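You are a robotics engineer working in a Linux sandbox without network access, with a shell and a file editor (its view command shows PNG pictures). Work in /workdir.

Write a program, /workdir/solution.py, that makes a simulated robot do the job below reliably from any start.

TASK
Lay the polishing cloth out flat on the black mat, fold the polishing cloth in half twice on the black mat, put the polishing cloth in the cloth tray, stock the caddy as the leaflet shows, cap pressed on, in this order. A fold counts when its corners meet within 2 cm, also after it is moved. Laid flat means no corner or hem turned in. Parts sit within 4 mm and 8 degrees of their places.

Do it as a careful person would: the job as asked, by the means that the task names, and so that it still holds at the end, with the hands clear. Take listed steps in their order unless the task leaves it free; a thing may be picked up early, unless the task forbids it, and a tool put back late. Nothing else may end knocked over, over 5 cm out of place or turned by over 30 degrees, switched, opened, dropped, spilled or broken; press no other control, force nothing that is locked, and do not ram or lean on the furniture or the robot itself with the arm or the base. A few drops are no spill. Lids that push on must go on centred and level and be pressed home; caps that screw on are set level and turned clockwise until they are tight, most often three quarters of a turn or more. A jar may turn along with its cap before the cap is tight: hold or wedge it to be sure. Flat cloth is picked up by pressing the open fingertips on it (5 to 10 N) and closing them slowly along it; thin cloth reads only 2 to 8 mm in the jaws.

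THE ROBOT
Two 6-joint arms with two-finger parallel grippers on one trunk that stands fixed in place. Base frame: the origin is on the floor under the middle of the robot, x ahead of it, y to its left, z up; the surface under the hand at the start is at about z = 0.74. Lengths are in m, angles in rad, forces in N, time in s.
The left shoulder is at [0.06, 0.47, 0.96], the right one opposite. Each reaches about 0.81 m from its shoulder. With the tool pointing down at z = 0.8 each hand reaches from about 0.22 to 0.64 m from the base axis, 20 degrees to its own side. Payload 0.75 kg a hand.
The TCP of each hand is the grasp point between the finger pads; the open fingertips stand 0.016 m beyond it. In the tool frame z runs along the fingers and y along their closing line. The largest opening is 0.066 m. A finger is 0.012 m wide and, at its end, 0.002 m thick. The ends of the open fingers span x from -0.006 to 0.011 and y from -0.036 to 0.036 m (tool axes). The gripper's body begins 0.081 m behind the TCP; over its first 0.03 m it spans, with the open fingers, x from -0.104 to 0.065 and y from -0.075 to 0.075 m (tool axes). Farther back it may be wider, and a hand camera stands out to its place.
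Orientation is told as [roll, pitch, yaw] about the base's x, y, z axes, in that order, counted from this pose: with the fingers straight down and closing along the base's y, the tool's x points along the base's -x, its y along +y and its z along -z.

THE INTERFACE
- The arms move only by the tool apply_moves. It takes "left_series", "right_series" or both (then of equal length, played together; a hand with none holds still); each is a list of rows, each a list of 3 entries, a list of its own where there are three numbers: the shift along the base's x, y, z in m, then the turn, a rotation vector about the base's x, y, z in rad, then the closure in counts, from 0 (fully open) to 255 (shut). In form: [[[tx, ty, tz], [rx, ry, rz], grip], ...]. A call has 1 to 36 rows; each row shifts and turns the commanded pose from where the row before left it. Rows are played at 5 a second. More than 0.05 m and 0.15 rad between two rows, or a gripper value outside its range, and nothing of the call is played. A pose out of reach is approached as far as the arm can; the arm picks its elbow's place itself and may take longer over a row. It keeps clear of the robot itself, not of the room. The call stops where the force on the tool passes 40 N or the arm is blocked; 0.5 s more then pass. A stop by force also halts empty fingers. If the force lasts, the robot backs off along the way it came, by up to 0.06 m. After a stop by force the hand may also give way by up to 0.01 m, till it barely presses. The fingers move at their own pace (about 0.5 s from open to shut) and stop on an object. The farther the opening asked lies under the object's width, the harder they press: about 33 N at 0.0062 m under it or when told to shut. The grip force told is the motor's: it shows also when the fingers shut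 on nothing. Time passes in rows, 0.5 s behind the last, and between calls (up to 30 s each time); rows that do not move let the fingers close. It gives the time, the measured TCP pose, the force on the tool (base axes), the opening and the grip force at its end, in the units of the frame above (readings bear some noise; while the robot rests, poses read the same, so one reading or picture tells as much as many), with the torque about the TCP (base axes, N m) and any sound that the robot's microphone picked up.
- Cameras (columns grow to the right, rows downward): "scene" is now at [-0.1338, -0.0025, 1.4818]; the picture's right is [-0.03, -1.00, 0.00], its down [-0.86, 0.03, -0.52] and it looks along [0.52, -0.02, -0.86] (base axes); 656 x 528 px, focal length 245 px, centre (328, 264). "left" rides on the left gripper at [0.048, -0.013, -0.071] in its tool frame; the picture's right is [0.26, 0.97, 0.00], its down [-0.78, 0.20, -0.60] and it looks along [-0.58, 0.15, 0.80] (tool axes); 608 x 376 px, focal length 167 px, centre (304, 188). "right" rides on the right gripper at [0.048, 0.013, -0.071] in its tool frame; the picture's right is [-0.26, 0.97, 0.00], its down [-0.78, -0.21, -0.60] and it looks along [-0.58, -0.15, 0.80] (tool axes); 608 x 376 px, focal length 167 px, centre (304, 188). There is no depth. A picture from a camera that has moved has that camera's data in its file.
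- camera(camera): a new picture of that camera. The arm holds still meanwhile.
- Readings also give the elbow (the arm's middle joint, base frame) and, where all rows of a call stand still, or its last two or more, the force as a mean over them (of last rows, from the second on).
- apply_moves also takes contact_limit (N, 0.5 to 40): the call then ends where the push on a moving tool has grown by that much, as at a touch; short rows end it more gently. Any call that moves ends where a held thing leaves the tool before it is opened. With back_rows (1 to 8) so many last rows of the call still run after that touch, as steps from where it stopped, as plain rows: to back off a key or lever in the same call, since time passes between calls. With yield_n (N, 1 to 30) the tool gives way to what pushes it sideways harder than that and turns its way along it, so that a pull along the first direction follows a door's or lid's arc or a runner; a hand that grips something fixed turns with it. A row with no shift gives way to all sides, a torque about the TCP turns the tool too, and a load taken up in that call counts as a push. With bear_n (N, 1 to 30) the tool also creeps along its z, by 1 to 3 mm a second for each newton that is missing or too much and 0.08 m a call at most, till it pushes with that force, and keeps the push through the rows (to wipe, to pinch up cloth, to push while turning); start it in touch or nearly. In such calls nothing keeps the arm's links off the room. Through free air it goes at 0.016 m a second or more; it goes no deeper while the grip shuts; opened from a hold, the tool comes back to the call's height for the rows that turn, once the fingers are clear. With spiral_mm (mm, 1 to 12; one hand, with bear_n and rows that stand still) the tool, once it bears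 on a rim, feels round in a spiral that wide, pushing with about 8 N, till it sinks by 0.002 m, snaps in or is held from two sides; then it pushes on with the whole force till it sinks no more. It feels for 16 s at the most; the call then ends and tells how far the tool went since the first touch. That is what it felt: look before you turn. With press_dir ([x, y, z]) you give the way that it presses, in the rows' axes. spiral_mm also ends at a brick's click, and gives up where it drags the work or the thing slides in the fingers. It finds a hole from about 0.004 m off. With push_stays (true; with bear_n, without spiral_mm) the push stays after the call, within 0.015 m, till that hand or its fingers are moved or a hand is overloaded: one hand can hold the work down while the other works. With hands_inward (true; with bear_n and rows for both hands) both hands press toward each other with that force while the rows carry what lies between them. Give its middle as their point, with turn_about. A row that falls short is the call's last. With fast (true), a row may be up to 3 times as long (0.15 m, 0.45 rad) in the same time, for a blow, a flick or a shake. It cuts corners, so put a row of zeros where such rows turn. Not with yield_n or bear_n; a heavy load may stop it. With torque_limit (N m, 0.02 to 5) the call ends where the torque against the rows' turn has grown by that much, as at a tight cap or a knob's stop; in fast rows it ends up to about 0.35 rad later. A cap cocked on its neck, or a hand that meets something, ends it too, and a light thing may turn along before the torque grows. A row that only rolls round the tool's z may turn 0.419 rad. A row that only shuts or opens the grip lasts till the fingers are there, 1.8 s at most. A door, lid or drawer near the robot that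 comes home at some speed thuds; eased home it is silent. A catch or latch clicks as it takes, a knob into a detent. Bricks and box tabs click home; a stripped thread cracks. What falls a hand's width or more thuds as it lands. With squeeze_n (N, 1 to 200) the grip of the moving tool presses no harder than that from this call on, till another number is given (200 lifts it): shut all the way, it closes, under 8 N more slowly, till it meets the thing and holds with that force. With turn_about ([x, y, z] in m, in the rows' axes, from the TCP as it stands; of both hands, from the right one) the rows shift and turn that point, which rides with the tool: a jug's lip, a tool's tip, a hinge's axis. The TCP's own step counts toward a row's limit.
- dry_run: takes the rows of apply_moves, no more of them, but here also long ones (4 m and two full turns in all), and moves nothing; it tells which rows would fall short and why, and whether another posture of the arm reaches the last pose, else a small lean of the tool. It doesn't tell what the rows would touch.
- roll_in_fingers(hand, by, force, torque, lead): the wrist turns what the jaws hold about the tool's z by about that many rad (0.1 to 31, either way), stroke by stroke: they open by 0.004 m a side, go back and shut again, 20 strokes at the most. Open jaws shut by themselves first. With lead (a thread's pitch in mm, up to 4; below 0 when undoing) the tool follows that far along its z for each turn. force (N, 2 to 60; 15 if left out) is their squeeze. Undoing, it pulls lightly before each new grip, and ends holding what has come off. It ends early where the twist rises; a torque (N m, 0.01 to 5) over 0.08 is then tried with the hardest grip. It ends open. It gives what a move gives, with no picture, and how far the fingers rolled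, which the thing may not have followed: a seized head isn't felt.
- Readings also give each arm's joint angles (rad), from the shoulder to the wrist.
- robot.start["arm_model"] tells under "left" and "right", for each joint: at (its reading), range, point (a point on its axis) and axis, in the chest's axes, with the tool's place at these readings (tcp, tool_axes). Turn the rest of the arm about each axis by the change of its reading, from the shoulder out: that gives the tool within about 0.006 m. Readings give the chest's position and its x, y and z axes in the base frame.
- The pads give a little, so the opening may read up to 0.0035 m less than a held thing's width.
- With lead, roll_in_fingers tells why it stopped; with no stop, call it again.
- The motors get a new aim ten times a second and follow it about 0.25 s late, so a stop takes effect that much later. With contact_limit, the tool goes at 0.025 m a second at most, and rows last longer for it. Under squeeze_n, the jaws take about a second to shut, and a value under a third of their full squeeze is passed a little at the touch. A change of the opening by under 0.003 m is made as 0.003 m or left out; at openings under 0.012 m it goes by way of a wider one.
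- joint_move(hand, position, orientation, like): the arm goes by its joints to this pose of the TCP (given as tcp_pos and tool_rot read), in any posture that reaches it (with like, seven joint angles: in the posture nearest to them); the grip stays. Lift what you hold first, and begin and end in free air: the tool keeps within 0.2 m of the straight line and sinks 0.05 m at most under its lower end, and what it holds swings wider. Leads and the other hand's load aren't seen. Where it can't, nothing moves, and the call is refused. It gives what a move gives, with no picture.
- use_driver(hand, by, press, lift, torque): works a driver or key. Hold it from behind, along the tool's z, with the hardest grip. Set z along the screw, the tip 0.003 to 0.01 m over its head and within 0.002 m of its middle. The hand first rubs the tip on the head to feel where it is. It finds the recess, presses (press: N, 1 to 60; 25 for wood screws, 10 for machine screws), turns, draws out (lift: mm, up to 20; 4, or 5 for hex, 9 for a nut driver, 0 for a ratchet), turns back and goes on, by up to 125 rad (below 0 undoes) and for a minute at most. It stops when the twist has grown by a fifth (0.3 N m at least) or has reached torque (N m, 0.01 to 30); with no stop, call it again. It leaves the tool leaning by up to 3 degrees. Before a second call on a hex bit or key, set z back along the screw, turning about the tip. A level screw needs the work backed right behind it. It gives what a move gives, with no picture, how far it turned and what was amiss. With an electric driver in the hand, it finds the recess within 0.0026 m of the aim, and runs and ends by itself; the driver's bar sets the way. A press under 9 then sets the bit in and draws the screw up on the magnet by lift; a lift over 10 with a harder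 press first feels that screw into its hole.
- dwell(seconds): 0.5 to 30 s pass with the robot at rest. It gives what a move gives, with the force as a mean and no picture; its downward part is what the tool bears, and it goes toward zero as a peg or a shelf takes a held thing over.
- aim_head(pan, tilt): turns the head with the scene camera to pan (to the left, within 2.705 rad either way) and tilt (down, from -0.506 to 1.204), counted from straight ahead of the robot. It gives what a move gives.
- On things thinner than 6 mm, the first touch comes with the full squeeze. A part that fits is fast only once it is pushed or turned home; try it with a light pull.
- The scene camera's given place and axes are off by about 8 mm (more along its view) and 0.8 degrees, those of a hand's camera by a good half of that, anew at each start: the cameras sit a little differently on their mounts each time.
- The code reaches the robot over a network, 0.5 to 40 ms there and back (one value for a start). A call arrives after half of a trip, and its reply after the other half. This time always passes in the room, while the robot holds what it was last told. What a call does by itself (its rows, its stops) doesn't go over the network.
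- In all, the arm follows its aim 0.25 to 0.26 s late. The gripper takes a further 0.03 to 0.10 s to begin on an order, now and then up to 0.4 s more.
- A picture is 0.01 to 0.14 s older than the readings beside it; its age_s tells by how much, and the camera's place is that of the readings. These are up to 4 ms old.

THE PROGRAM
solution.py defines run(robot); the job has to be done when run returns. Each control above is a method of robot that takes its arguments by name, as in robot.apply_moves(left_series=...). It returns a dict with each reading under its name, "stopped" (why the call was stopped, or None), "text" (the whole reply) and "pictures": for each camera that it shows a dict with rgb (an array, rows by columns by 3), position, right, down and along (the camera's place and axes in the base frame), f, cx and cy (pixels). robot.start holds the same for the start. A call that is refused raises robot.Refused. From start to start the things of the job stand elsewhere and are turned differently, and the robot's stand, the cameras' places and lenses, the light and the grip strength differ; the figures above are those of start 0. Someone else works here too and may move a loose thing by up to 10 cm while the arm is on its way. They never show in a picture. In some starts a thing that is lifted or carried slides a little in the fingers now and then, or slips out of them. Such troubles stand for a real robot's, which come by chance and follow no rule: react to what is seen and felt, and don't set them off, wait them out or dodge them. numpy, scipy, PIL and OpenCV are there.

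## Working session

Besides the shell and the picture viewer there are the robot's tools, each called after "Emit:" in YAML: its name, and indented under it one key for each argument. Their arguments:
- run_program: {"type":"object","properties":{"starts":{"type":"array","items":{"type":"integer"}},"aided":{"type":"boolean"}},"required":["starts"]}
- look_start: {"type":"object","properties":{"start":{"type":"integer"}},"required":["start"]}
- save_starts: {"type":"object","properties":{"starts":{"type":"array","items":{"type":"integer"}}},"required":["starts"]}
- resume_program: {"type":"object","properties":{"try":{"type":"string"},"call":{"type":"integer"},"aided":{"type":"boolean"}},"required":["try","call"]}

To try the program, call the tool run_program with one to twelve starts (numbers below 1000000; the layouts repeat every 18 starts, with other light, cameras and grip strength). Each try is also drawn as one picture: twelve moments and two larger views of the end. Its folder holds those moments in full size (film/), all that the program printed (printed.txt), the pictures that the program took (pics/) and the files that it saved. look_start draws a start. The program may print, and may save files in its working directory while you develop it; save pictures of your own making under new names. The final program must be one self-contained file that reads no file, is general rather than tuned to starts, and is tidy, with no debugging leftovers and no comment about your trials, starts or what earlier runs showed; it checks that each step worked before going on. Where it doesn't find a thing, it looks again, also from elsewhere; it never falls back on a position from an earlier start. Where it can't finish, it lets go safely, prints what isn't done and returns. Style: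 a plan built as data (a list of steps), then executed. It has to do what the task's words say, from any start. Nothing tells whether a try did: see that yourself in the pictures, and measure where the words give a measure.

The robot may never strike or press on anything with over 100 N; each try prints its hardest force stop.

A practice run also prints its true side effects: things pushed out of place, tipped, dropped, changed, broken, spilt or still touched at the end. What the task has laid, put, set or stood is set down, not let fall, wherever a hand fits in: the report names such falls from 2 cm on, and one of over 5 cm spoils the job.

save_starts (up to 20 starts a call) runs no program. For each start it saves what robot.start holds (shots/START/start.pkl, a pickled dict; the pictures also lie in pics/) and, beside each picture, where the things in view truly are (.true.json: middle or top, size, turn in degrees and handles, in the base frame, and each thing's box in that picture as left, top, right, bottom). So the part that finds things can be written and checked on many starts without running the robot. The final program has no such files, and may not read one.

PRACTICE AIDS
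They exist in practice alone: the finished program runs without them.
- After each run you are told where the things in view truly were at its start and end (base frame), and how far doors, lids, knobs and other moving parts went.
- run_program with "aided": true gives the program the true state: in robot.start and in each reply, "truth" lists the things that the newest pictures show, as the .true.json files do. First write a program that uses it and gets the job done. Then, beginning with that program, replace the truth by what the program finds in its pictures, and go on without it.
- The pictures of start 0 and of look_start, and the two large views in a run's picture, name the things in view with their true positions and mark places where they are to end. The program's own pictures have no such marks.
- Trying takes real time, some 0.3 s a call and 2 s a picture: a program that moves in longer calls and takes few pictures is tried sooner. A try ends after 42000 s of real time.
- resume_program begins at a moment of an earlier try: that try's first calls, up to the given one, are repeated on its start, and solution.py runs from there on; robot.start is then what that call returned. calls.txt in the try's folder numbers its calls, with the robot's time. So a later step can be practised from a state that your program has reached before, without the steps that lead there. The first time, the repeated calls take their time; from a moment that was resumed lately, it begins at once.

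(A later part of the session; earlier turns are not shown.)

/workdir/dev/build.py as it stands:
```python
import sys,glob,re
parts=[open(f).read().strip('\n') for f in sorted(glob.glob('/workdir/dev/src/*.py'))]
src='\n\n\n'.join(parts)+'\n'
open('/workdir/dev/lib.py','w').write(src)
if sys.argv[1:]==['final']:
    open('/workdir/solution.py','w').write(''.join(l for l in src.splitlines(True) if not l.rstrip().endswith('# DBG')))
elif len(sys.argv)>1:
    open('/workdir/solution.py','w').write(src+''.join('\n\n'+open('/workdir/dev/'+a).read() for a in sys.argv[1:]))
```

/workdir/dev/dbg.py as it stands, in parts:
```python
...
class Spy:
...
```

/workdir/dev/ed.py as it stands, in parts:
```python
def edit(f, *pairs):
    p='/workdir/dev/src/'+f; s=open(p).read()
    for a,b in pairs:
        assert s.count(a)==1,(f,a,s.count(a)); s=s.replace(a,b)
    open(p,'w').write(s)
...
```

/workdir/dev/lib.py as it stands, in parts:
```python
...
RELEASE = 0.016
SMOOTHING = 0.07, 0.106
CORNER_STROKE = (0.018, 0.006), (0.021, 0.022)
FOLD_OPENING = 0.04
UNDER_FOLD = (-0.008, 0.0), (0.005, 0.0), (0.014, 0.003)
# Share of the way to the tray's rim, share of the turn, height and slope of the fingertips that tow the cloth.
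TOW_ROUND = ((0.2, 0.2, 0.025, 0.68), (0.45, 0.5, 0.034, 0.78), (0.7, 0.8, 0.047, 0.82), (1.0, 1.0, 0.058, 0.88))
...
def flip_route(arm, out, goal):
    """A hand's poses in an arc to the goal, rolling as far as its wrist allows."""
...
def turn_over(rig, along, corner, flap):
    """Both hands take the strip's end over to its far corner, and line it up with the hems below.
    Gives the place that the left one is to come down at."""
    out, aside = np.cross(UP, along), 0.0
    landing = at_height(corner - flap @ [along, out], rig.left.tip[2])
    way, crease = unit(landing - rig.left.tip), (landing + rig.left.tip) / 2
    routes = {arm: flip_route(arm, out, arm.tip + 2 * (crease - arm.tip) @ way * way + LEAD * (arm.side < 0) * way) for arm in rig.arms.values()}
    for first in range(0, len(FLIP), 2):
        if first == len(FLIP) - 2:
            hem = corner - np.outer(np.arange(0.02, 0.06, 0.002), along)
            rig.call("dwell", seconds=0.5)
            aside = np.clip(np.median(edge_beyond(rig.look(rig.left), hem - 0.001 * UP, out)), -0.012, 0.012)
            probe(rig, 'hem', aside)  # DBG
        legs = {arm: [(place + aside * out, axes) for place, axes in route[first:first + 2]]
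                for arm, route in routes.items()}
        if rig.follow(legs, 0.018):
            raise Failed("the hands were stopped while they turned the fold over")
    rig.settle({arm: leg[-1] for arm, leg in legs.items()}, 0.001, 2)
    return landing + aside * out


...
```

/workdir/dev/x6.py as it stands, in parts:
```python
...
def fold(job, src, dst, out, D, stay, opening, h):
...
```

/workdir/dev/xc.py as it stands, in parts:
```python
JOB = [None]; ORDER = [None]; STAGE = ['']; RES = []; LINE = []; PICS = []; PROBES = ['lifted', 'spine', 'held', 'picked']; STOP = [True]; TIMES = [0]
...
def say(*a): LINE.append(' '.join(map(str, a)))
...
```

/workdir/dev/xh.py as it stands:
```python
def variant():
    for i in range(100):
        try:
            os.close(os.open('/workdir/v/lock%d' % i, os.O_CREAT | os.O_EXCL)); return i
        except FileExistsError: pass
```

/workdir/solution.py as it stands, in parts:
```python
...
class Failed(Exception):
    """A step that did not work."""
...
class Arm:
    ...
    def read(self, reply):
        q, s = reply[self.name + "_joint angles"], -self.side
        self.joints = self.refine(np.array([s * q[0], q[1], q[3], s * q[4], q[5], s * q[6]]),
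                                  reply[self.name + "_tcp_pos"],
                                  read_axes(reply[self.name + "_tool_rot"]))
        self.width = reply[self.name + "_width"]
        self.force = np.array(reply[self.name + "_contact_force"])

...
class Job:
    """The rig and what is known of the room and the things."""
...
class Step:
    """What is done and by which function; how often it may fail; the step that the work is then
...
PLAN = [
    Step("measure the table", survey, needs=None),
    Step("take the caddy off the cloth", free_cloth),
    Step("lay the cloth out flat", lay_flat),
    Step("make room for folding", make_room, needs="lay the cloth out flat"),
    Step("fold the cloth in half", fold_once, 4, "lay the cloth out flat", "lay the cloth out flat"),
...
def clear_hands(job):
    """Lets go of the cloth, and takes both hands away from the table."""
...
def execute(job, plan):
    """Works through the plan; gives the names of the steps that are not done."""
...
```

```bash
cd /workdir; cat dev/src/40_cloth.py; cat dev/dbg.py; cat dev/x45.py; cat dev/xc.py
```

```text
# ---------------------------------------------------------------- handling the cloth

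CLOTH_SIDE = 0.30
# The near, right, far and left hem are at least so long where they have no ruck.
SMOOTH_HEMS = np.array([0.294, 0.299, 0.294, 0.299])
CLOTH_IN_JAWS = 0.0009
PINCH_OPENING = 0.048
PINCH_FORCE = 8.0
DRAG_REACH = 0.69
STROKE_REACH = 0.71
FRONT = 0.29
OPEN_AREA = 0.07
# Way to go and height of the fingertips while the cloth, hanging from a hem, is drawn down on the mat.
LAY_OPEN = ((0.27, 0.32), (0.27, 0.30), (0.285, 0.27), (0.27, 0.245), (0.15, 0.145), (0.005, 0.014))


@dataclass
class Hold:
    """A pinch: its place, the tool's yaw and lean, and what it costs the arm."""
    arm: Arm
    point: np.ndarray
    yaw: float
    lean: float
    cost: float = 0.0

    def pose(self, height=0.0):
        axes = tool_axes(self.yaw, self.lean)
        return self.point + height * UP - axes @ FINGERTIP, axes


def surface_under(room, point):
    return at_height(point, MAT_TOP if room.mat_margin(point) > -0.02 else TABLE)


def holds_at(arm, point, across, twist=0.0):
    """The ways to pinch at a point with the jaws closing about along `across`, best first."""
    holds = []
    for side, off, lean in itertools.product((-1, 1), np.unique([-twist, -twist / 2, 0.0, twist / 2, twist]),
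                                             np.arange(-0.7, 0.75, 0.1)):
        hold = Hold(arm, point, bearing(across) + side * np.pi / 2 + off, lean)
        hold.cost = (max(arm.strain(hold.pose(h)) for h in (0.0, 0.03)) + 2 * abs(lean) + 2 * abs(off)
                     + 0.1 * abs(wrap(hold.yaw - arm.outward(point))))
        if np.isfinite(hold.cost):
            holds.append(hold)
    return sorted(holds, key=lambda hold: hold.cost)


def pinch(rig, holds, opening=PINCH_OPENING):
    """Presses the open fingertips on the cloth and gathers it between them."""
    for attempt in range(3):
        empty = [hold for hold in holds if attempt == 0 or hold.arm.width < CLOTH_IN_JAWS]
        for hold in empty:
            hold.arm.grip = closure(opening + 0.006 * attempt)
        if attempt == 0:
            rig.swing({h.arm: h.arm.within_reach(h.point + 0.09 * UP, h.pose()[1]) for h in holds})
        else:
            rig.follow({h.arm: [h.pose(0.025)] for h in empty}, 0.008)
        low = {hold.arm: hold.pose(0.007) for hold in empty}
        rig.follow({arm: [pose] for arm, pose in low.items()}, 0.018)
        rig.settle(low, 0.001, 3)
        rig.press(low, PINCH_FORCE + 2 * attempt)
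        rig.nudge({arm: 0 * UP for arm in low}, 255, rows=7)
        rig.ease(low)
        if all(hold.arm.width > CLOTH_IN_JAWS for hold in holds):
            return
    rig.open_to([hold.arm for hold in holds], opening)
    raise Failed("the fingers did not pick the cloth up")


def convey(rig, goals, pace):
    """Takes the hands to their poses; the cloth must stay in the jaws."""
    for _ in range(3):
        stopped = rig.follow({arm: [pose] for arm, pose in goals.items()}, pace)
        if any(arm.width < CLOTH_IN_JAWS / 2 for arm in goals):
            raise Failed("the cloth slipped out of the fingers")
        if not stopped:
            break
        if "left the tool" not in stopped:
            raise Failed("a hand struck something")


def carry(rig, routes, pace=0.018):
    """Takes the fingertips through their places and axes, leaning where the reach asks for it."""
    for station in zip(*routes.values()):
        convey(rig, {arm: arm.within_reach(*pose) for arm, pose in zip(routes, station)}, pace)


def spread(rig, outward):
    """Lets go with the fingertips on the mat, so that they smooth the pinch out."""
    rig.press(outward, 5.0)
    rig.nudge({arm: way * PINCH_OPENING / 2 for arm, way in outward.items()}, closure(PINCH_OPENING), rows=5)
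    rig.ease(outward)


def tauten(rig, most):
    """Parts the hands till the cloth between them is taut; gives their span."""
    span = apart(rig.left.tip, rig.right.tip)
    while span < most:
        line = unit(at_height(rig.left.tip - rig.right.tip, 0.0))
        carry(rig, {arm: [(arm.tip + arm.side * 0.004 * line, arm.pose[1])] for arm in rig.arms.values()})
        before, span = span, apart(rig.left.tip, rig.right.tip)
        if span < before + 0.003 or (rig.right.force - rig.left.force) @ line > 2 * 6.0:
            break
    return span


def best_place(cloth, room, yaw):
    """Where on the mat the open cloth has most room."""
    free = cloth.free_mat(room)
    side = np.linspace(-1, 1, 31)
    border = np.r_[[(a, b, 0) for a in side for b in (-1, 1)], [(a, b, 0) for a in (-1, 1) for b in side]]
    border = border @ rot_z(yaw).T * CLOTH_SIDE / 2
    steps = np.arange(-0.06, 0.061, 0.005)
    places = room.mat + np.array([(x, y, 0.0) for x in steps for y in steps])
    clear = cloth.plan.at(free, places[:, None] + border).min(1)
    liked = room.mat + [-0.03, 0.0, 0.0]
    return places[np.argmax(np.minimum(clear, 0.03) - 0.1 * np.linalg.norm(places - liked, axis=1))]


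def drag(job, cloth, goal):
    """Draws the cloth by its leading hem, raised so that it clears the mat's edge."""
    rig, room = job.rig, job.room
    way = max(quarters(room.mat_yaw), key=lambda n: n @ (goal - cloth.middle))
    normal = max(quarters(cloth.yaw), key=lambda n: n @ way)
    point = surface_under(room, cloth.rim(cloth.middle, way) - 0.02 * normal)
    length = (goal - point) @ way + (0.0 if cloth.area > OPEN_AREA else CLOTH_SIDE / 2)
    options = []
    for arm in rig.arms.values():
        steps = [s for s in np.linspace(0, max(length, 0.05), 41) if apart(point + s * way, arm.shoulder) < DRAG_REACH]
        for hold in holds_at(arm, point, np.cross(UP, normal), 0.3)[:1] if steps else ():
            options.append((max(steps) - 0.02 * hold.cost, max(steps), hold))
    if not options:
        raise Failed("the cloth is out of reach")
    _, length, hold = max(options, key=lambda option: option[0])
    pinch(rig, [hold], 0.045)
    axes = tool_axes(hold.yaw)
    carry(rig, {hold.arm: [(at_height(point + share * length * way, MAT_TOP + height), axes)
                           for share, height in ((0.15, 0.03), (0.7, 0.03), (1.0, 0.01))]}, 0.02)
    spread(rig, {hold.arm: 0 * UP})


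def stroke_routes(lines, turned=0.0):
    """Each hand's poses along its line, turning with the cloth; None where they are out of reach
    or the hands would meet."""
    if any(apart(point, arm.shoulder) > STROKE_REACH for arm, line in lines.items() for point in line):
        return None
    for ends in itertools.product((0.0, 1.3, -1.3), repeat=2):
        stations = {arm: list(zip(line, np.linspace(end - turned, end, len(line))))
                    for end, (arm, line) in zip(ends, lines.items())}
        if any(abs(yaw) > 0.5 and point[0] < FRONT for own in stations.values() for point, yaw in own):
            continue
        try:
            routes = {arm: [arm.within_reach(point, tool_axes(yaw)) for point, yaw in own]
                      for arm, own in stations.items()}
        except Failed:
            continue
        shapes = [[arm.balls(arm.inverse(*pose), 0.0) for pose in route] for arm, route in routes.items()]
        if min(gap_between(a, b) for a, b in zip(*shapes)) > 0.02:
            return routes
    return None


def corner_strokes(job, cloth, goal):
    """Strokes that take the two corners that lag most toward their places round `goal`."""
    rig, room = job.rig, job.room
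    normals = quarters(room.mat_yaw)
    wanted = goal + (normals + np.roll(normals, 1, 0)) * CLOTH_SIDE / 2
    lags = [(wanted - cloth.corners)[[k, (k + 1) % 4]].mean(0) @ normals[k] for k in range(4)]
    partly_off = room.mat_margin(cloth.corners[[0, 3]]).min() < -0.02 and lags[1] > 0.03
    usable = cloth.plan.places[(cloth.depth > 0.011) & (cloth.free_mat(room, 0.02) > 0.028)]
    for k in [1] if partly_off else np.argsort(lags)[::-1][:2]:
        ends = [k, (k + 1) % 4]
        if not len(usable):
            break
        starts = np.array([at_height(usable[np.linalg.norm(usable - c, axis=1).argmin()], MAT_TOP)
                           for c in cloth.corners[ends]])
        offsets = (starts - cloth.corners[ends]) * [1, 1, 0]
        if np.linalg.norm(offsets, axis=1).max() > 0.08:
            continue
        goals = wanted[ends] + offsets @ rot_z(room.mat_yaw - cloth.yaw).T
        if partly_off:
            goals += min(0.0, (starts[0] - goals[0]) @ normals[2]) * normals[2]
        for share, arms in itertools.product(np.arange(1.0, 0.19, -0.05), itertools.permutations(rig.arms.values())):
            routes = stroke_routes({arm: np.linspace(a, a + share * (b - a), 4) for arm, a, b in zip(arms, starts, goals)})
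            if routes:
                return routes
    return None


def stretch_strokes(job, cloth):
    """Where a ruck shortens a hem: strokes of both hands that draw its ends apart."""
    k = np.argmax(SMOOTH_HEMS - cloth.hems)
    if cloth.hems[k] > SMOOTH_HEMS[k] or cloth.lags.max() > 0.04 or cloth.area < OPEN_AREA:
        return None
    ends = cloth.corners[[k, (k + 1) % 4]]
    along, pull = unit(ends[1] - ends[0]), min(CLOTH_SIDE - cloth.hems[k], 0.035) / 2 + 0.009
    for inset, arms in itertools.product((0.025, 0.05, 0.075, 0.1), itertools.permutations(job.rig.arms.values())):
        middle = at_height(ends.mean(0) + inset * np.cross(UP, along), MAT_TOP)
        routes = stroke_routes({arm: cloth.rim(middle, way) + np.outer([-0.02, pull - 0.02], way)
                                for arm, way in zip(arms, (along, -along))})
        if routes:
            return routes
    return None


def slide(rig, routes):
    """Presses the fingertips on the cloth and slides it with them."""
    low = {arm: (route[0][0] + 0.008 * UP, route[0][1]) for arm, route in routes.items()}
    rig.follow({arm: [pose] for arm, pose in low.items()}, 0.018)
    rig.settle(low, 0.0015, 2)
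    rig.press(routes, 5.0)
    heights = {arm: (arm.place - route[0][0])[2] * UP for arm, route in routes.items()}
    probe(rig, 'pressed')  # DBG
    stopped = rig.follow({arm: [(place + heights[arm], axes) for place, axes in route[1:]]
                          for arm, route in routes.items()}, 0.012, bear_n=3, press_dir=[0, 0, -1])
    for arm in routes:
        arm.push = np.zeros(6)
    if stopped:
        raise Failed("a hand struck something")
    probe(rig, 'slid')  # DBG
    rig.nudge(dict.fromkeys(routes, 0.025 * UP))


def stroke(rig, routes):
    for arm in routes:
        arm.grip = closure(0.004)
    rig.swing({arm: arm.within_reach(place + axes @ FINGERTIP + 0.08 * UP, axes)
               for arm, ((place, axes), *_) in routes.items()})
    slide(rig, routes)


def hang_and_lay(rig, holds, stations):
    """Lifts both pinches till the cloth hangs, draws it taut, and takes it through the stations."""
    middle = (rig.left.tip + rig.right.tip) / 2
    spokes = [(hold.arm.tip - middle) * [1, 1, 0] for hold in holds]

    def go(route, pace):
        carry(rig, {hold.arm: [(np.array([x, middle[1], MAT_TOP + height]) + spoke, rot_y(-tilt) @ hold.pose()[1])
                               for x, height, tilt in route] for hold, spoke in zip(holds, spokes)}, pace)

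    go([(middle[0], stations[0][1], 0.0)], 0.02)
    span = tauten(rig, apart(*spokes) + 0.006)
    spokes = [span / 2 * unit(spoke) for spoke in spokes]
    go(stations[:1], 0.02)
    rig.call("dwell", seconds=1.0)
    probe(rig, 'freed')  # DBG
    go(stations[1:], 0.015)


def shake_out(job, cloth, goal):
    """Hangs the cloth from the sounder of its near and far hems, and lays it down behind that."""
    way = -1 if cloth.hems[0] - cloth.lags[:2].sum() > cloth.hems[2] - cloth.lags[2:].sum() else 1
    corners, holds = cloth.corners[[0, 1] if way < 0 else [3, 2]], []
    leftward = unit(corners[0] - corners[1])
    inward = way * np.cross(UP, leftward)
    for arm, corner in zip(job.rig.arms.values(), corners):
        point = cloth.rim(corner - 0.03 * arm.side * leftward + 0.05 * inward, -inward) + 0.018 * inward
        holds += holds_at(arm, surface_under(job.room, point), leftward, 0.2)[:1]
    if len(holds) < 2 or apart(*corners) < 0.24:
        raise Failed("the hands cannot take two corners")
    pinch(job.rig, holds, 0.045)
    end = goal[0] + way * (CLOTH_SIDE / 2 - 0.018)
    hang_and_lay(job.rig, holds, [(end - way * to_go, height, 0.0) for to_go, height in LAY_OPEN])
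    spread(job.rig, {hold.arm: hold.arm.side * leftward for hold in holds})


def lay_flat(job):
    """Drags and strokes the cloth to its place, stretches it there, and shakes it out where that is in vain."""
    stretches, patience = 2, 5
    for _ in range(20):
        cloth = Cloth(job.overview(), job.room)
        goal = best_place(cloth, job.room, job.room.mat_yaw)
        in_place = (apart(cloth.centre, goal) < 0.02
                    and cloth.plan.at(cloth.free_mat(job.room), cloth.outline).min() > 0.006)
        patience -= apart(cloth.centre, goal) < 0.1 and not cloth.is_flat
        stretch = in_place and stretches and stretch_strokes(job, cloth)
        report(job, cloth, in_place)  # DBG
        if in_place and cloth.is_flat and not stretch:
            return
        try:
            if not patience:
                stretches, patience = 3, 5
                note('SHAKE')  # DBG
                shake_out(job, cloth, goal)
            elif stretch:
                stretches -= 1
                stroke(job.rig, stretch)
            elif routes := corner_strokes(job, cloth, goal):
                stroke(job.rig, routes)
            else:
                drag(job, cloth, goal)
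        except Failed as trouble:
            print(f"Laying the cloth out again: {trouble}.")
            let_cloth_go(job)
    raise Failed("the cloth does not lie flat")


def let_cloth_go(job):
    """Lowers whatever cloth hangs from the jaws to the mat, and opens them."""
    rig = job.rig
    holding = [arm for arm in rig.arms.values()
               if arm.grip == 255 and arm.width > CLOTH_IN_JAWS / 2 and arm.tip[2] > MAT_TOP + 0.05]
    if holding:
        rig.follow({arm: [arm.within_reach(at_height(arm.tip + [0.05, 0, 0], MAT_TOP + 0.025), arm.pose[1])]
                    for arm in holding}, 0.02)
    rig.open_to(rig.arms.values(), PINCH_OPENING)


import pickle, time, os
np.set_printoptions(precision=4, suppress=True, linewidth=170)
TRUTH = {}
NCALL = [0]
def note_truth(r):
    for t in r.get('truth') or []:
        TRUTH[t['name'] + ('*' if 'top' in t else '')] = t
class Spy:
    def __init__(self, robot):
        self.robot, self.start, self.Refused = robot, robot.start, robot.Refused
        note_truth(robot.start)
    def __getattr__(self, name):
        def f(**kw):
            r = getattr(self.robot, name)(**kw)
            NCALL[0] += 1
            note_truth(r)
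            if 'left_tcp_pos' in r: open('poses.txt', 'a').write('%d %s %s L %s %s R %s %s\n' % (NCALL[0], name, [k for k in kw], mm(r['left_tcp_pos']), np.round(r['left_contact_force']), mm(r['right_tcp_pos']), np.round(r['right_contact_force'])))
            for l in r.get('text', '').splitlines():
                if ('sound' in l or 'heard' in l or 'click' in l) and 'snap' not in l: print('   [call %d %s]' % (NCALL[0], l[:80]))
            if r.get('stopped') and 'left the tool' not in r['stopped']: print('   [call %d stopped: %s]' % (NCALL[0], str(r['stopped'])[:150]))
            return r
        return f
def mine(job, p):
    m = TRUTH['black mat*']['top']
    return job.room.mat + (np.asarray(p) - m) @ rot_z(job.room.mat_yaw).T
def cloth_truth(job, tag=''):
    t = TRUTH['polishing cloth']
    c = mine(job, t['own_corners'])
    print(tag, 'call', NCALL[0], 'open', t['lies_open'], 'top', t['top_z'], 'corners', np.round(c, 3).tolist(), 'clock %.0f' % (time.time() - T0))
    return c
def save_state(job):
    r = job.rig
    d = {k: v for k, v in vars(job).items() if k not in ('rig', 'room')}
    pickle.dump((job.room.numbers, r.scene_error, {h: (a.error, a.mount, a.lead, a.grip) for h, a in r.arms.items()}, TRUTH, NCALL[0]), open('state%d.pkl' % NCALL[0], 'wb'))
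def load_state(robot, path):
    room, se, arms, tr, NCALL[0] = pickle.load(open(path, 'rb'))
    TRUTH.update(tr)
    rb = Spy(robot)
    st = dict(pickle.load(open('/workdir/shots/0/start.pkl', 'rb')))
    real = rb.start
    rb.start = st
    job = Job(rb)
    job.room, job.rig.scene_error = Room(room), se
    for h, a in job.rig.arms.items():
        a.error, a.mount, a.lead, a.grip = arms[h]
        if 'left_width' in real: a.read(real)
    job.rig.call('dwell', seconds=0.5)
    return job
T0 = time.time()
def run(robot):
    import traceback
    try: main(robot)
    except Exception as e:
        print('ERR', repr(e), [f'{f.name}:{f.lineno}' for f in traceback.extract_tb(e.__traceback__)][1:])
def mm(v): return (np.asarray(v) * 1e3).round().astype(int).tolist()
def note(*a): print(' ', *a)
PEEK = [False]
def peek(rig):
    if PEEK[0]:
        rig.look(); print('   corners', [mm(np.array(c) - [0, 0, .742]) for c in TRUTH['polishing cloth']['own_corners']])
VARS = [{}]
def main(robot):
    V = variant() % len(VARS); globals().update(VARS[V]); say('V%d' % V); STOP[0] = True
    try:
        job = JOB[0] = Job(Spy(robot)); undone = execute(job, PLAN); clear_hands(job); seated(job); say(undone)
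    except SystemError: pass
    finally: print(' | '.join(LINE))
JOB = [None]; ORDER = [None]; STAGE = ['']; RES = []; LINE = []; PICS = []; PROBES = ['lifted', 'spine', 'held', 'picked']; STOP = [True]; TIMES = [0]
X, Y = np.eye(3)[:2]
SHORT = {'lay the cloth out flat': 'flat', 'fold the cloth in half': 'f1', 'turn the halved cloth': 'turn', 'fold the cloth in half again': 'f2', 'put the cloth in the tray': 'tray'}
def say(*a): LINE.append(' '.join(map(str, a)))
def note(*a): say(*a)
def report(job, cl, on_mat):
    TIMES[0] += 1
    if on_mat: say('FN'[not cl.is_flat] + ','.join('%d' % (h - 300) for h in mm(cl.hems)))
def record(**k): RES.append(k); pickle.dump(RES, open('res.pkl', 'wb'))
def truth(job=None): return mine(JOB[0], TRUTH['polishing cloth']['own_corners'])[ORDER[0] or [0, 1, 2, 3]]
def set_order():
    """nl, nr, fr, fl of the flat cloth"""
    ORDER[0] = None; c = truth(); m = c.mean(0)
    ORDER[0] = [int(np.argmax((c - m) @ d)) for d in ([-1, 1, 0], [-1, -1, 0], [1, -1, 0], [1, 1, 0])]; TRUTH['order'] = ORDER[0]
def gaps(tag):
    c = truth()
    if tag[:2] in ('f1', 'tu'): say('%s %d,%d' % (tag, *mm([apart(c[3], c[0]), apart(c[2], c[1])])))
    else:
        c = c[[1, 2, 3, 0]]; d = c - c[0]
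        say('%s x %d %d %d y %d %d %d W%d' % (tag, *mm(d[1:, 0]), *mm(d[1:, 1]), mm(max(np.linalg.norm(a - b) for a in c for b in c))))
def probe(rig, tag, extra=None):
    L, R = rig.left, rig.right
    if tag in PROBES or tag in PICS: rig.look()
    record(stage=STAGE[0], tag=tag, c=truth(), L=L.tip, R=R.tip, w=(L.width, R.width), extra=extra, call=NCALL[0])
    if tag in PICS: rig.look(L); rig.look(R)
    if tag == 'lifted': say('s%.1f' % extra[0])
    if tag == 'front': say('t%.0f/%.0f' % (extra[0] * 1e3, extra[1] * 1e3))
    if tag == 'ruck': c = extra[0]; say('r%d/%d' % tuple(mm([apart(c[1], c[2]), apart(c[0], c[3])])))
    if tag == 'felt': say('dz%.1f' % (extra * 1e3))
    if tag == 'picked': say('w%.1f' % (R.width * 1e3))
def stage_end(job, step, trouble=None):
    name = SHORT.get(step.name); STAGE[0] = {'flat': 'f1', 'f1': 'turn', 'turn': 'f2', 'f2': 'tray'}.get(name, STAGE[0])
    if trouble:
        say('FAIL@%d' % NCALL[0])
        if STOP[0] and name in ('turn', 'f2', 'tray') or name == 'f1' and 'meet' in str(trouble) and STOP[0]: clear_hands(job); job.rig.look(); gaps(name); record(stage=name, tag='end', c=truth(), call=NCALL[0]); raise SystemError
        return
    if name or step.name == 'measure the table':
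        job.overview()
        if name == 'flat': set_order(); say('flat%d' % TIMES[0])
        elif name and name != 'f1': gaps('%s@%d' % (name, NCALL[0]))
        record(stage=name, tag='end', c=truth(), call=NCALL[0]); save_state(job)
def resume(robot, path):
    job = JOB[0] = load_state(robot, '/workdir/runs/' + path); ORDER[0] = TRUTH.get('order'); return job
def true_at(job, name): return mine(job, TRUTH[name]['centre'])
def probe_caddy(*a): pass
def probe_seat(job, view, seat, seen):
    if TRUTH.get(BLOWER.name, {}).get('tilt', 0) > 2: say('BT%d@%s' % (TRUTH[BLOWER.name]['tilt'], seat.kind.name[-4:]))
def probe_cap(*a): pass
def probe_seen(*a): pass
def probe_held(*a): pass
def seated(job):
    job.overview(); c = TRUTH['cleaning caddy']; cd = Caddy(at_height(c['centre'], c['foot_top_z'][0]), np.radians(c['yaw']))
    say('END', *['%s%s' % (k.name[-4:], mm(np.array(TRUTH[k.name]['centre']) - cd.seat(k).at(k.height / 2))) + (' t%d' % TRUTH[k.name]['tilt']) * (TRUTH[k.name]['tilt'] > 3) for k in KINDS if k.name in TRUTH])
def auto_resume(robot, pattern):
    """the saved state whose tray and cloth are where they are now"""
    import glob
    now = {t['name']: t for t in robot.camera(camera='scene')['truth'] if 'top' not in t}
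    def miss(f):
        tr = pickle.load(open(f, 'rb'))[3]
        return np.abs(np.array(tr['polishing cloth']['own_corners']) - now['polishing cloth']['own_corners']).sum() + 100 * np.abs(np.array(tr['cloth tray']['centre']) - now['cloth tray']['centre']).sum()
    f = min(glob.glob('/workdir/runs/' + pattern + '/state*.pkl'), key=miss)
    job = resume(robot, f[len('/workdir/runs/'):]); NCALL[0] += 1; return job
```

```bash
cd /workdir/dev; cat > /tmp/e.py <<'EOF'
from ed import *
edit('45_fold',
 ("""    routes = {arm: flip_route(arm, out, arm.tip + 2 * (crease - arm.tip) @ way * way + LEAD * (arm.side < 0) * way) for arm in rig.arms.values()}
""", """    routes = {arm: flip_route(arm, out, arm.tip + 2 * (crease - arm.tip) @ way * way) for arm in rig.arms.values()}
"""),
 ("""SMOOTHING = 0.07, 0.106
CORNER_STROKE = (0.018, 0.006), (0.021, 0.022)
FOLD_OPENING = 0.04
UNDER_FOLD = (-0.008, 0.0), (0.005, 0.0), (0.014, 0.003)
""", """# From the left hand's landing place: the right hand strokes so far inward, the left one so far along and out.
SMOOTHING = 0.07, 0.106
CORNER_STROKE = (0.018, 0.006), (0.021, 0.022)
FOLD_OPENING = 0.04
# Depth and rise of the finger that goes in under the last fold.
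UNDER_FOLD = (-0.008, 0.0), (0.005, 0.0), (0.013, 0.002)
"""))
EOF
cat ed.py; PYTHONPATH=. python3 /tmp/e.py; grep -n "LEAD\b" src/*.py
```

```text
def edit(f, *pairs):
    p='/workdir/dev/src/'+f; s=open(p).read()
    for a,b in pairs:
        assert s.count(a)==1,(f,a,s.count(a)); s=s.replace(a,b)
    open(p,'w').write(s)
def swap(f, first, nxt, text):
    p='/workdir/dev/src/'+f; s=open(p).read(); a=s.index(first); b=s.index(nxt,a+1) if nxt else len(s)
    open(p,'w').write(s[:a]+text+s[b:])
src/45_fold.py:265:    routes = {arm: flip_route(arm, out, arm.tip + 2 * (crease - arm.tip) @ way * way + LEAD * (arm.side < 0) * way) for arm in rig.arms.values()}Traceback (most recent call last):
  File "/tmp/e.py", line 2, in <module>
    edit('45_fold',
    ~~~~^^^^^^^^^^^
     ("""    routes = {arm: flip_route(arm, out, arm.tip + 2 * (crease - arm.tip) @ way * way + LEAD * (arm.side < 0) * way) for arm in rig.arms.values()}
     ^^^^^^^^^^^^^^^^^^^^^^^^^^^^^^^^^^^^^^^^^^^^^^^^^^^^^^^^^^^^^^^^^^^^^^^^^^^^^^^^^^^^^^^^^^^^^^^^^^^^^^^^^^^^^^^^^^^^^^^^^^^^^^^^^^^^^^^^^^^^^^^^^^^^^
    ...<11 lines>...
    UNDER_FOLD = (-0.008, 0.0), (0.005, 0.0), (0.013, 0.002)
    ^^^^^^^^^^^^^^^^^^^^^^^^^^^^^^^^^^^^^^^^^^^^^^^^^^^^^^^^
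    """))
    ^^^^^
  File "/workdir/dev/ed.py", line 2, in edit
    p='/workdir/dev/src/'+f; s=open(p).read()
                               ~~~~^^^
FileNotFoundError: [Errno 2] No such file or directory: '/workdir/dev/src/45_fold'
```

```bash
cd /workdir/dev; cat src/30_see.py src/55_plan.py; cat x46.py
```

```text
# ---------------------------------------------------------------- seeing the things

TRAY_SIDE = 0.22
TRAY_FLOOR = TABLE + 0.004
TRAY_RIM = TABLE + 0.024


class Plan:
    """A picture redrawn as seen from above, on one level."""

    def __init__(self, view, z, low, high, step=0.001):
        self.low, self.step, self.z = np.asarray(low, float)[:2], step, z
        xs, ys = (np.arange(low[k], high[k], step) for k in (0, 1))
        self.places = np.dstack(np.meshgrid(xs, ys, [z], indexing="ij"))
        pixels = view.pixels(self.places).astype(np.float32)
        seen = view.shows(pixels) & ((self.places - view.place) @ view.axes[:, 2] > 0.01)
        self.rgb, self.balanced = (cv2.remap(image, pixels, None, cv2.INTER_CUBIC).astype(np.float32) * seen[..., None]
                                   for image in (view.rgb, view.balanced))

    def outline(self, mask):
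        contours, _ = cv2.findContours(mask.astype(np.uint8), cv2.RETR_EXTERNAL, cv2.CHAIN_APPROX_NONE)
        contour = max(contours, key=cv2.contourArea)[:, 0, ::-1]
        return np.c_[self.low + self.step * contour, np.full(len(contour), self.z)]

    def at(self, image, points):
        cells = (np.asarray(points)[..., :2] - self.low) / self.step
        return ndimage.map_coordinates(image.astype(np.float32), np.moveaxis(cells, -1, 0), order=1)


def table_plan(view, room, z, step=0.001):
    return Plan(view, z, (room.near - 0.01, room.right), (room.far - 0.12, room.left + 0.08), step)


def blobs(mask, least):
    """The mask's connected parts of at least `least` pixels, largest first."""
    count, labels, stats, _ = cv2.connectedComponentsWithStats(mask.astype(np.uint8))
    order = sorted(range(1, count), key=lambda k: -stats[k, 4])
    return [labels == k for k in order if stats[k, 4] >= least]


def is_yellow(c):
    r, g, b = c[..., 0], c[..., 1], c[..., 2]
    return (g > 0.64 * r) & (g < 1.08 * r) & (b < 0.47 * g) & (r > 40)


def is_pale(c):
    r, g, b = c[..., 0], c[..., 1], c[..., 2]
    return (b > 0.52 * r) & (b < 0.97 * r) & (g > 0.76 * r) & (g < 1.16 * r) & (r > 85)


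def box_around(points):
    """The least rectangle round level points: middle, yaw of its first side, and sides."""
    (x, y), sides, angle = cv2.minAreaRect((points[:, :2] * 1000).astype(np.float32))
    return np.array([x / 1000, y / 1000, points[0, 2]]), np.radians(angle), np.array(sides) / 1000


@dataclass
class Tip:
    """A corner of the cloth's outline, the ways of its two edges, and how unlike a hem's corner it is."""
    place: np.ndarray
    ways: list
    doubt: float


class Cloth:
    """The cloth's outline from above. Its corners run near left, near right, far right, far left;
    each lags behind a corner of the box round the outline, and a hem runs from it to the next."""

    def __init__(self, view, room, z=MAT_TOP + 0.001):
        self.plan = plan = table_plan(view, room, z)
        parts = blobs(is_yellow(plan.rgb), 4000)
        if not parts:
            raise Failed("the cloth is not in view")
        tint = np.minimum(plan.rgb[..., 0], plan.rgb[..., 1]) - plan.rgb[..., 2]
        rim = cv2.dilate(parts[0].astype(np.uint8), np.ones((5, 5))) > 0
        core = cv2.erode(parts[0].astype(np.uint8), np.ones((7, 7))) > 0
        self.mask = ndimage.binary_fill_holes(blobs(core | rim & (tint > 0.48 * np.median(tint[parts[0]])), 1)[0])
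        self.outline = plan.outline(self.mask)
        self.area = self.mask.sum() * plan.step ** 2
        self.middle = plan.places[self.mask].mean(0)
        self.centre, yaw, sides = box_around(self.outline)
        quarter = int(np.round(yaw / (np.pi / 2)))
        self.yaw, self.sides = yaw - quarter * np.pi / 2, np.roll(sides, quarter)
        self.ahead, self.leftward = heading(self.yaw), heading(self.yaw + np.pi / 2)
        normals = quarters(self.yaw) * np.tile(self.sides, 2)[:, None] / 2
        box = self.centre + normals + np.roll(normals, 1, 0)
        self.depth = ndimage.distance_transform_edt(self.mask) * plan.step
        if self.area < min(OPEN_AREA, 0.85 * sides.prod()):
            self.yaw = room.mat_yaw
        diagonals = quarters(self.yaw) + np.roll(quarters(self.yaw), 1, 0)
        self.corners = np.array([self.outline[np.argmax(self.outline @ d)] + 0.001 * d for d in diagonals])
        self.hems = np.linalg.norm(np.roll(self.corners, -1, 0) - self.corners, axis=1)
        self.lags = np.linalg.norm(box - self.corners, axis=1)

    @property
    def is_flat(self):
        """All four corners are out, and no hem is turned in."""
        edges = np.roll(self.corners, -1, 0) - self.corners
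        inside = np.abs(np.cross(self.outline[:, None] - self.corners, edges)[..., 2] / self.hems).min(1)
        square = [tip.place for tip in self.tips() if tip.doubt < 1.6]
        return (self.hems.min() > 0.285 and self.area > 0.086 and inside.max() < 0.016
                and all(any(apart(corner, place) < 0.01 for place in square) for corner in self.corners))

    def tips(self):
        """Points of the outline that look like a corner of the hem."""
        smooth = ndimage.gaussian_filter1d(self.outline, 1.5, axis=0, mode="wrap")
        run = np.r_[0.0, np.cumsum(np.linalg.norm(np.diff(smooth, axis=0), axis=1))]
        ring = np.stack([np.interp(np.arange(0.0, run[-1], 0.001), run, c) for c in smooth.T], 1)
        back, on = np.roll(ring, 24, 0) - ring, np.roll(ring, -24, 0) - ring
        sense = np.sign(np.cross(ring, np.roll(ring, -1, 0))[:, 2].sum())
        angles = np.arctan2(sense * np.cross(on, back)[:, 2], (on * back).sum(1)) % (2 * np.pi)
        tips = []
        for k in np.nonzero((angles == ndimage.minimum_filter1d(angles, 41, mode="wrap")) & (angles < 2.25))[0]:
            legs = [ring[(k + side * np.arange(7, 38)) % len(ring)] for side in (-1, 1)]
            ways = [unit(leg[-8:].mean(0) - leg[:8].mean(0)) for leg in legs]
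            bent = sum(np.std(np.cross(leg, way)[:, 2]) for leg, way in zip(legs, ways))
            doubt = abs(np.arccos(np.clip(ways[0] @ ways[1], -1, 1)) - np.pi / 2) / 0.35 + bent / 0.002
            tips.append(Tip(ring[k] - 0.002 * unit(ways[0] + ways[1]), ways, doubt))
        return tips

    def free_mat(self, room, beyond=0.0):
        """For each place of the plan, how far it is from the mat's edge and from other things."""
        plan = self.plan
        inside = room.mat_margin(plan.places) > 0
        bare = inside & ~ndimage.binary_dilation(self.mask, iterations=5)
        bright = plan.rgb.max(-1)
        things = ndimage.binary_opening(bare & (bright > 1.9 * np.percentile(bright[bare], 30)), iterations=3)
        things |= ndimage.binary_opening(~inside & ~self.mask & is_pale(plan.balanced), iterations=3)
        return ndimage.distance_transform_edt((room.mat_margin(plan.places) > -beyond) & ~things) * plan.step

    def rim(self, start, way):
        """Where a line from a point in the cloth leaves it."""
        line = start + np.arange(0.0, 0.45, 0.001)[:, None] * way
        return line[np.nonzero(self.plan.at(self.mask, line) > 0.5)[0].max(initial=0)]


def find_tray(view, room):
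    """The tray's middle on its floor, and its yaw."""
    plan = Plan(view, TRAY_RIM, (room.near - 0.01, room.right + 0.01), (0.7, room.mat[1]), 0.002)
    white = ndimage.binary_fill_holes(ndimage.binary_closing(is_pale(plan.balanced), iterations=2))
    for part in blobs(cv2.morphologyEx(white.astype(np.uint8), cv2.MORPH_OPEN, np.ones((21, 21))), 8000):
        middle, yaw, sides = box_around(plan.outline(part))
        if np.abs(sides - TRAY_SIDE).max() < 0.03:
            return at_height(middle, TRAY_FLOOR), (yaw + np.pi / 4) % (np.pi / 2) - np.pi / 4
    raise Failed("the tray is not in view")
# ---------------------------------------------------------------- planning a part's way

GRIP_POINT = np.array([0.003, 0.0, 0.009])
PLATFORM = np.array([-1.0, -1.0, 0.0]), np.array([0.19, 1.0, 0.86])
LEAN_STEP = np.pi / 18
RELAY_SPOTS = (0.40, 0.03), (0.37, 0.0), (0.38, -0.05), (0.32, 0.04)


def box_gaps(points, low, high):
    return np.linalg.norm(np.maximum(np.maximum(low - points, points - high), 0.0), axis=1)


class Clutter:
    """What a hand and its load have to keep clear of."""

    def __init__(self, job, load):
        self.job = job
        self.parts = [part for kind, part in job.parts.items() if kind is not load]
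        self.wells = job.caddy.wells()

    def gap(self, balls):
        job, (middles, radii) = self.job, balls
        tray, yaw = job.tray
        half = np.array([TRAY_SIDE / 2, TRAY_SIDE / 2, TRAY_RIM - TRAY_FLOOR])
        gaps = [middles[:, 2] - TABLE - 0.1 * radii, middles[:, 1] - job.room.right - 0.25 * radii,
                box_gaps((middles - tray) @ rot_z(yaw), -half, half) - 0.003,
                box_gaps(middles, *PLATFORM), box_gaps(middles, *job.leaflet) - 0.01]
        gaps += [part.gaps(middles) - 0.004 for part in self.parts] + [well.gaps(middles) for well in self.wells]
        return float((np.min(gaps, 0) - radii).min())


def opening_for(kind):
    return min(OPENING, 2 * kind.radius + 0.02)


def raised(pose, height):
    """The pose with the grip point at this height."""
    return pose[0] + (height - (pose[0] + pose[1] @ GRIP_POINT)[2]) * UP, pose[1]


def grip_axes(part):
    """The tool's axes for gripping a part, each with a key that is alike where the part sits alike in the jaws,
    and with a cost where the jaws have to turn it or hold it by its ends."""
    if part.upright:
        ways = [(yaw, 9, 0.0) for yaw in np.linspace(0, 2 * np.pi, 24, endpoint=False)]
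    else:
        ways = [(bearing(part.axis) + pitch * LEAN_STEP + skew, pitch, 10 * abs(skew))
                for pitch in (0, 18) for skew in (-0.5, -0.25, 0.0, 0.25, 0.5)]
        ways += [(bearing(part.axis) + side * np.pi / 2, None, 1.0) for side in (-1, 1) if part.kind is CAP]
    for (yaw, pitch, cost), lean in itertools.product(ways, range(-6, 7)):
        yield "ends" if pitch is None else (lean - pitch) % 36, tool_axes(yaw, lean * LEAN_STEP), cost


def grips_on(arm, part, clutter, opening):
    """The reachable, free poses on a part with their costs, best first, under the keys of `grip_axes`."""
    found = {}
    for key, axes, cost in grip_axes(part):
        pose = part.at(part.kind.grip_height) - axes @ GRIP_POINT, axes
        cost += arm.strain(pose) + arm.strain(raised(pose, CLEAR_HEIGHT))
        if np.isfinite(cost):
            middles, radii = arm.balls(arm.inverse(*pose), opening)
            gap = clutter.gap((middles, radii))
            palm = slice(2 * len(FINGER_BALLS), None)
            if gap > 0 and (part.gaps(middles[palm]) > radii[palm]).all():
                room = clutter.gap((middles[palm], radii[palm]))
                cost += 2 * (1 + axes[2, 2]) + max(0.0, 1 - room / 0.02) + max(0.0, 1 - gap / 0.008)
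                found.setdefault(key, []).append((cost, pose))
    return {key: sorted(poses, key=first_item)[:8] for key, poses in found.items()}


@dataclass
class Move:
    """A part's way: where it is and goes, the tool's poses there, and its poses in between."""
    arm: Arm
    part: Part
    goal: Part
    pick: tuple
    place: tuple
    route: list

    def is_free(self, clutter):
        middles, radii = self.part.balls()
        load, poses = (middles - self.pick[0]) @ self.pick[1], []
        for a, b in zip(self.route, self.route[1:]):
            poses += [blend(a, b, share) for share in np.linspace(0, 1, int(steps_between(a, b, 0.015)) + 2)]
        if clutter.gap((np.concatenate([place + load @ axes.T for place, axes in poses]),
                        np.tile(0.7 * radii + 0.005, len(poses)))) < 0.002:
            return False
        path = [self.arm.inverse(*pose) for pose in poses]
        if any(joints is None or joints[2] < 0.4 for joints in path) or np.abs(np.diff(path, axis=0)).max() > 0.25:
            return False
        return all(clutter.gap(self.arm.balls(joints, 2 * self.part.kind.radius)) > 0.002 for joints in path)


def routes_between(start, end):
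    """The straight way from pose to pose, and ways that leave or arrive by a sidestep; each with its cost."""
    yield 0.0, [start, end]
    for (near, far), aside in itertools.product(((start, end), (end, start)), (0.0, 0.8, -0.8, 1.5, -1.5)):
        step = near[0] + 0.09 * heading(bearing(far[0] - near[0]) + aside), near[1]
        yield 0.1 + 0.2 * abs(aside), [start, step, end]


def plan_move(job, arm, part, goals, depth=0.0):
    """The easiest low way for an arm to bring a part to one of the goals, entering it by `depth`; or None."""
    kind, clutter = part.kind, Clutter(job, part.kind)
    picks, pairs, options = grips_on(arm, part, clutter, opening_for(kind)), [], []
    for goal in goals if picks else ():
        places = grips_on(arm, goal, clutter, 2 * kind.radius + 0.01)
        for key in picks.keys() & places.keys():
            pairs += sorted(((first + second + 0.15 * np.linalg.norm(turn_vector(place[1] @ pick[1].T)), goal, pick, place)
                             for first, pick in picks[key] for second, place in places[key]), key=first_item)[:6:2]
    for (cost, goal, pick, place), rise in itertools.product(sorted(pairs, key=first_item)[:15], (0.0, 0.025, 0.06, 0.095)):
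        height = rise + max(part.at(kind.grip_height)[2] + 0.035, goal.at(kind.grip_height)[2] + depth + 0.014)
        options += [(cost + 15 * rise + detour, Move(arm, part, goal, pick, place, route))
                    for detour, route in routes_between(raised(pick, height), raised(place, height))]
    return next((move for _, move in sorted(options, key=first_item) if move.is_free(clutter)), None)


def relay_goals(job, kind, lying):
    """Places on the mat, between the arms, where the left hand can take a part well."""
    things = Clutter(job, kind)
    spots = [spot for spot in (np.array([x, y, MAT_TOP]) for x, y in RELAY_SPOTS)
             if all(thing.gaps(spot[None])[0] > 0.06 for thing in things.parts + things.wells)]
    if lying:
        return [Part.resting(kind, spot, MAT_TOP, job.rig.left.outward(spot) + side * np.pi / 2)
                for spot in spots[:1] for side in (-1, 1)]
    return [Part.resting(kind, spot, MAT_TOP) for spot in spots[:2]]


def entry_depth(kind):
    return BOTTLE.height - CAP_SEAT if kind is CAP else WELL_RIM - WELL_FLOOR


A, B = ((-0.008, 0.0), (0.008, 0.0)), ((-0.008, 0.0), (0.005, 0.0), (0.013, 0.002))
VARS = [dict(LEAD=0.0, UNDER_FOLD=A), dict(LEAD=0.01, UNDER_FOLD=B), dict(LEAD=0.01, UNDER_FOLD=A), dict(LEAD=0.0, UNDER_FOLD=B)]
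def main(robot):
    V = variant() % len(VARS); globals().update(VARS[V]); say('V%d' % V); PROBES.extend(['smooth', 'free']); STOP[0] = True
    try:
        job = JOB[0] = Job(Spy(robot)); undone = execute(job, PLAN[:8]); say(undone)
    except SystemError: pass
    finally: print(' | '.join(LINE))
```

```bash
cd /workdir/dev; sed -i "s/edit('45_fold',/edit('45_fold.py',/" /tmp/e.py; PYTHONPATH=. python3 /tmp/e.py; grep -n "LEAD\b" src/*.py
cat > x65.py <<'EOF'
WHERE = ['fold the cloth in half', 'turn the halved cloth', 'fold the cloth in half again']
def report(job, cl, on_mat):
    TIMES[0] += 1
    say('a%d%s' % (cl.area * 1e3, 'F' * bool(cl.is_flat)))
def main(robot):
    V = variant() % len(WHERE); say('V%d' % V); STOP[0] = False; PROBES.clear()
    once = [True]
    def spoil(action):
        def f(job):
            action(job)
            if once and once.pop(): raise Failed('forced')
        return f
    plan = [Step(s.name, spoil(s.action), s.tries, s.back_to, s.needs) if s.name == WHERE[V] else s for s in PLAN[:5 + V]]
    try:
        job = JOB[0] = Job(Spy(robot)); undone = execute(job, plan); clear_hands(job); say(undone)
    except SystemError: pass
    finally: print(' | '.join(LINE))
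EOF
cd ..; rm -f v/lock*; python3 dev/build.py dbg.py xh.py xc.py x65.py; python3 -c "import ast;ast.parse(open('solution.py').read())"; df -h . | tail -1
```

```text
/dev/vda        252G  4.5G   77G   6% /
```

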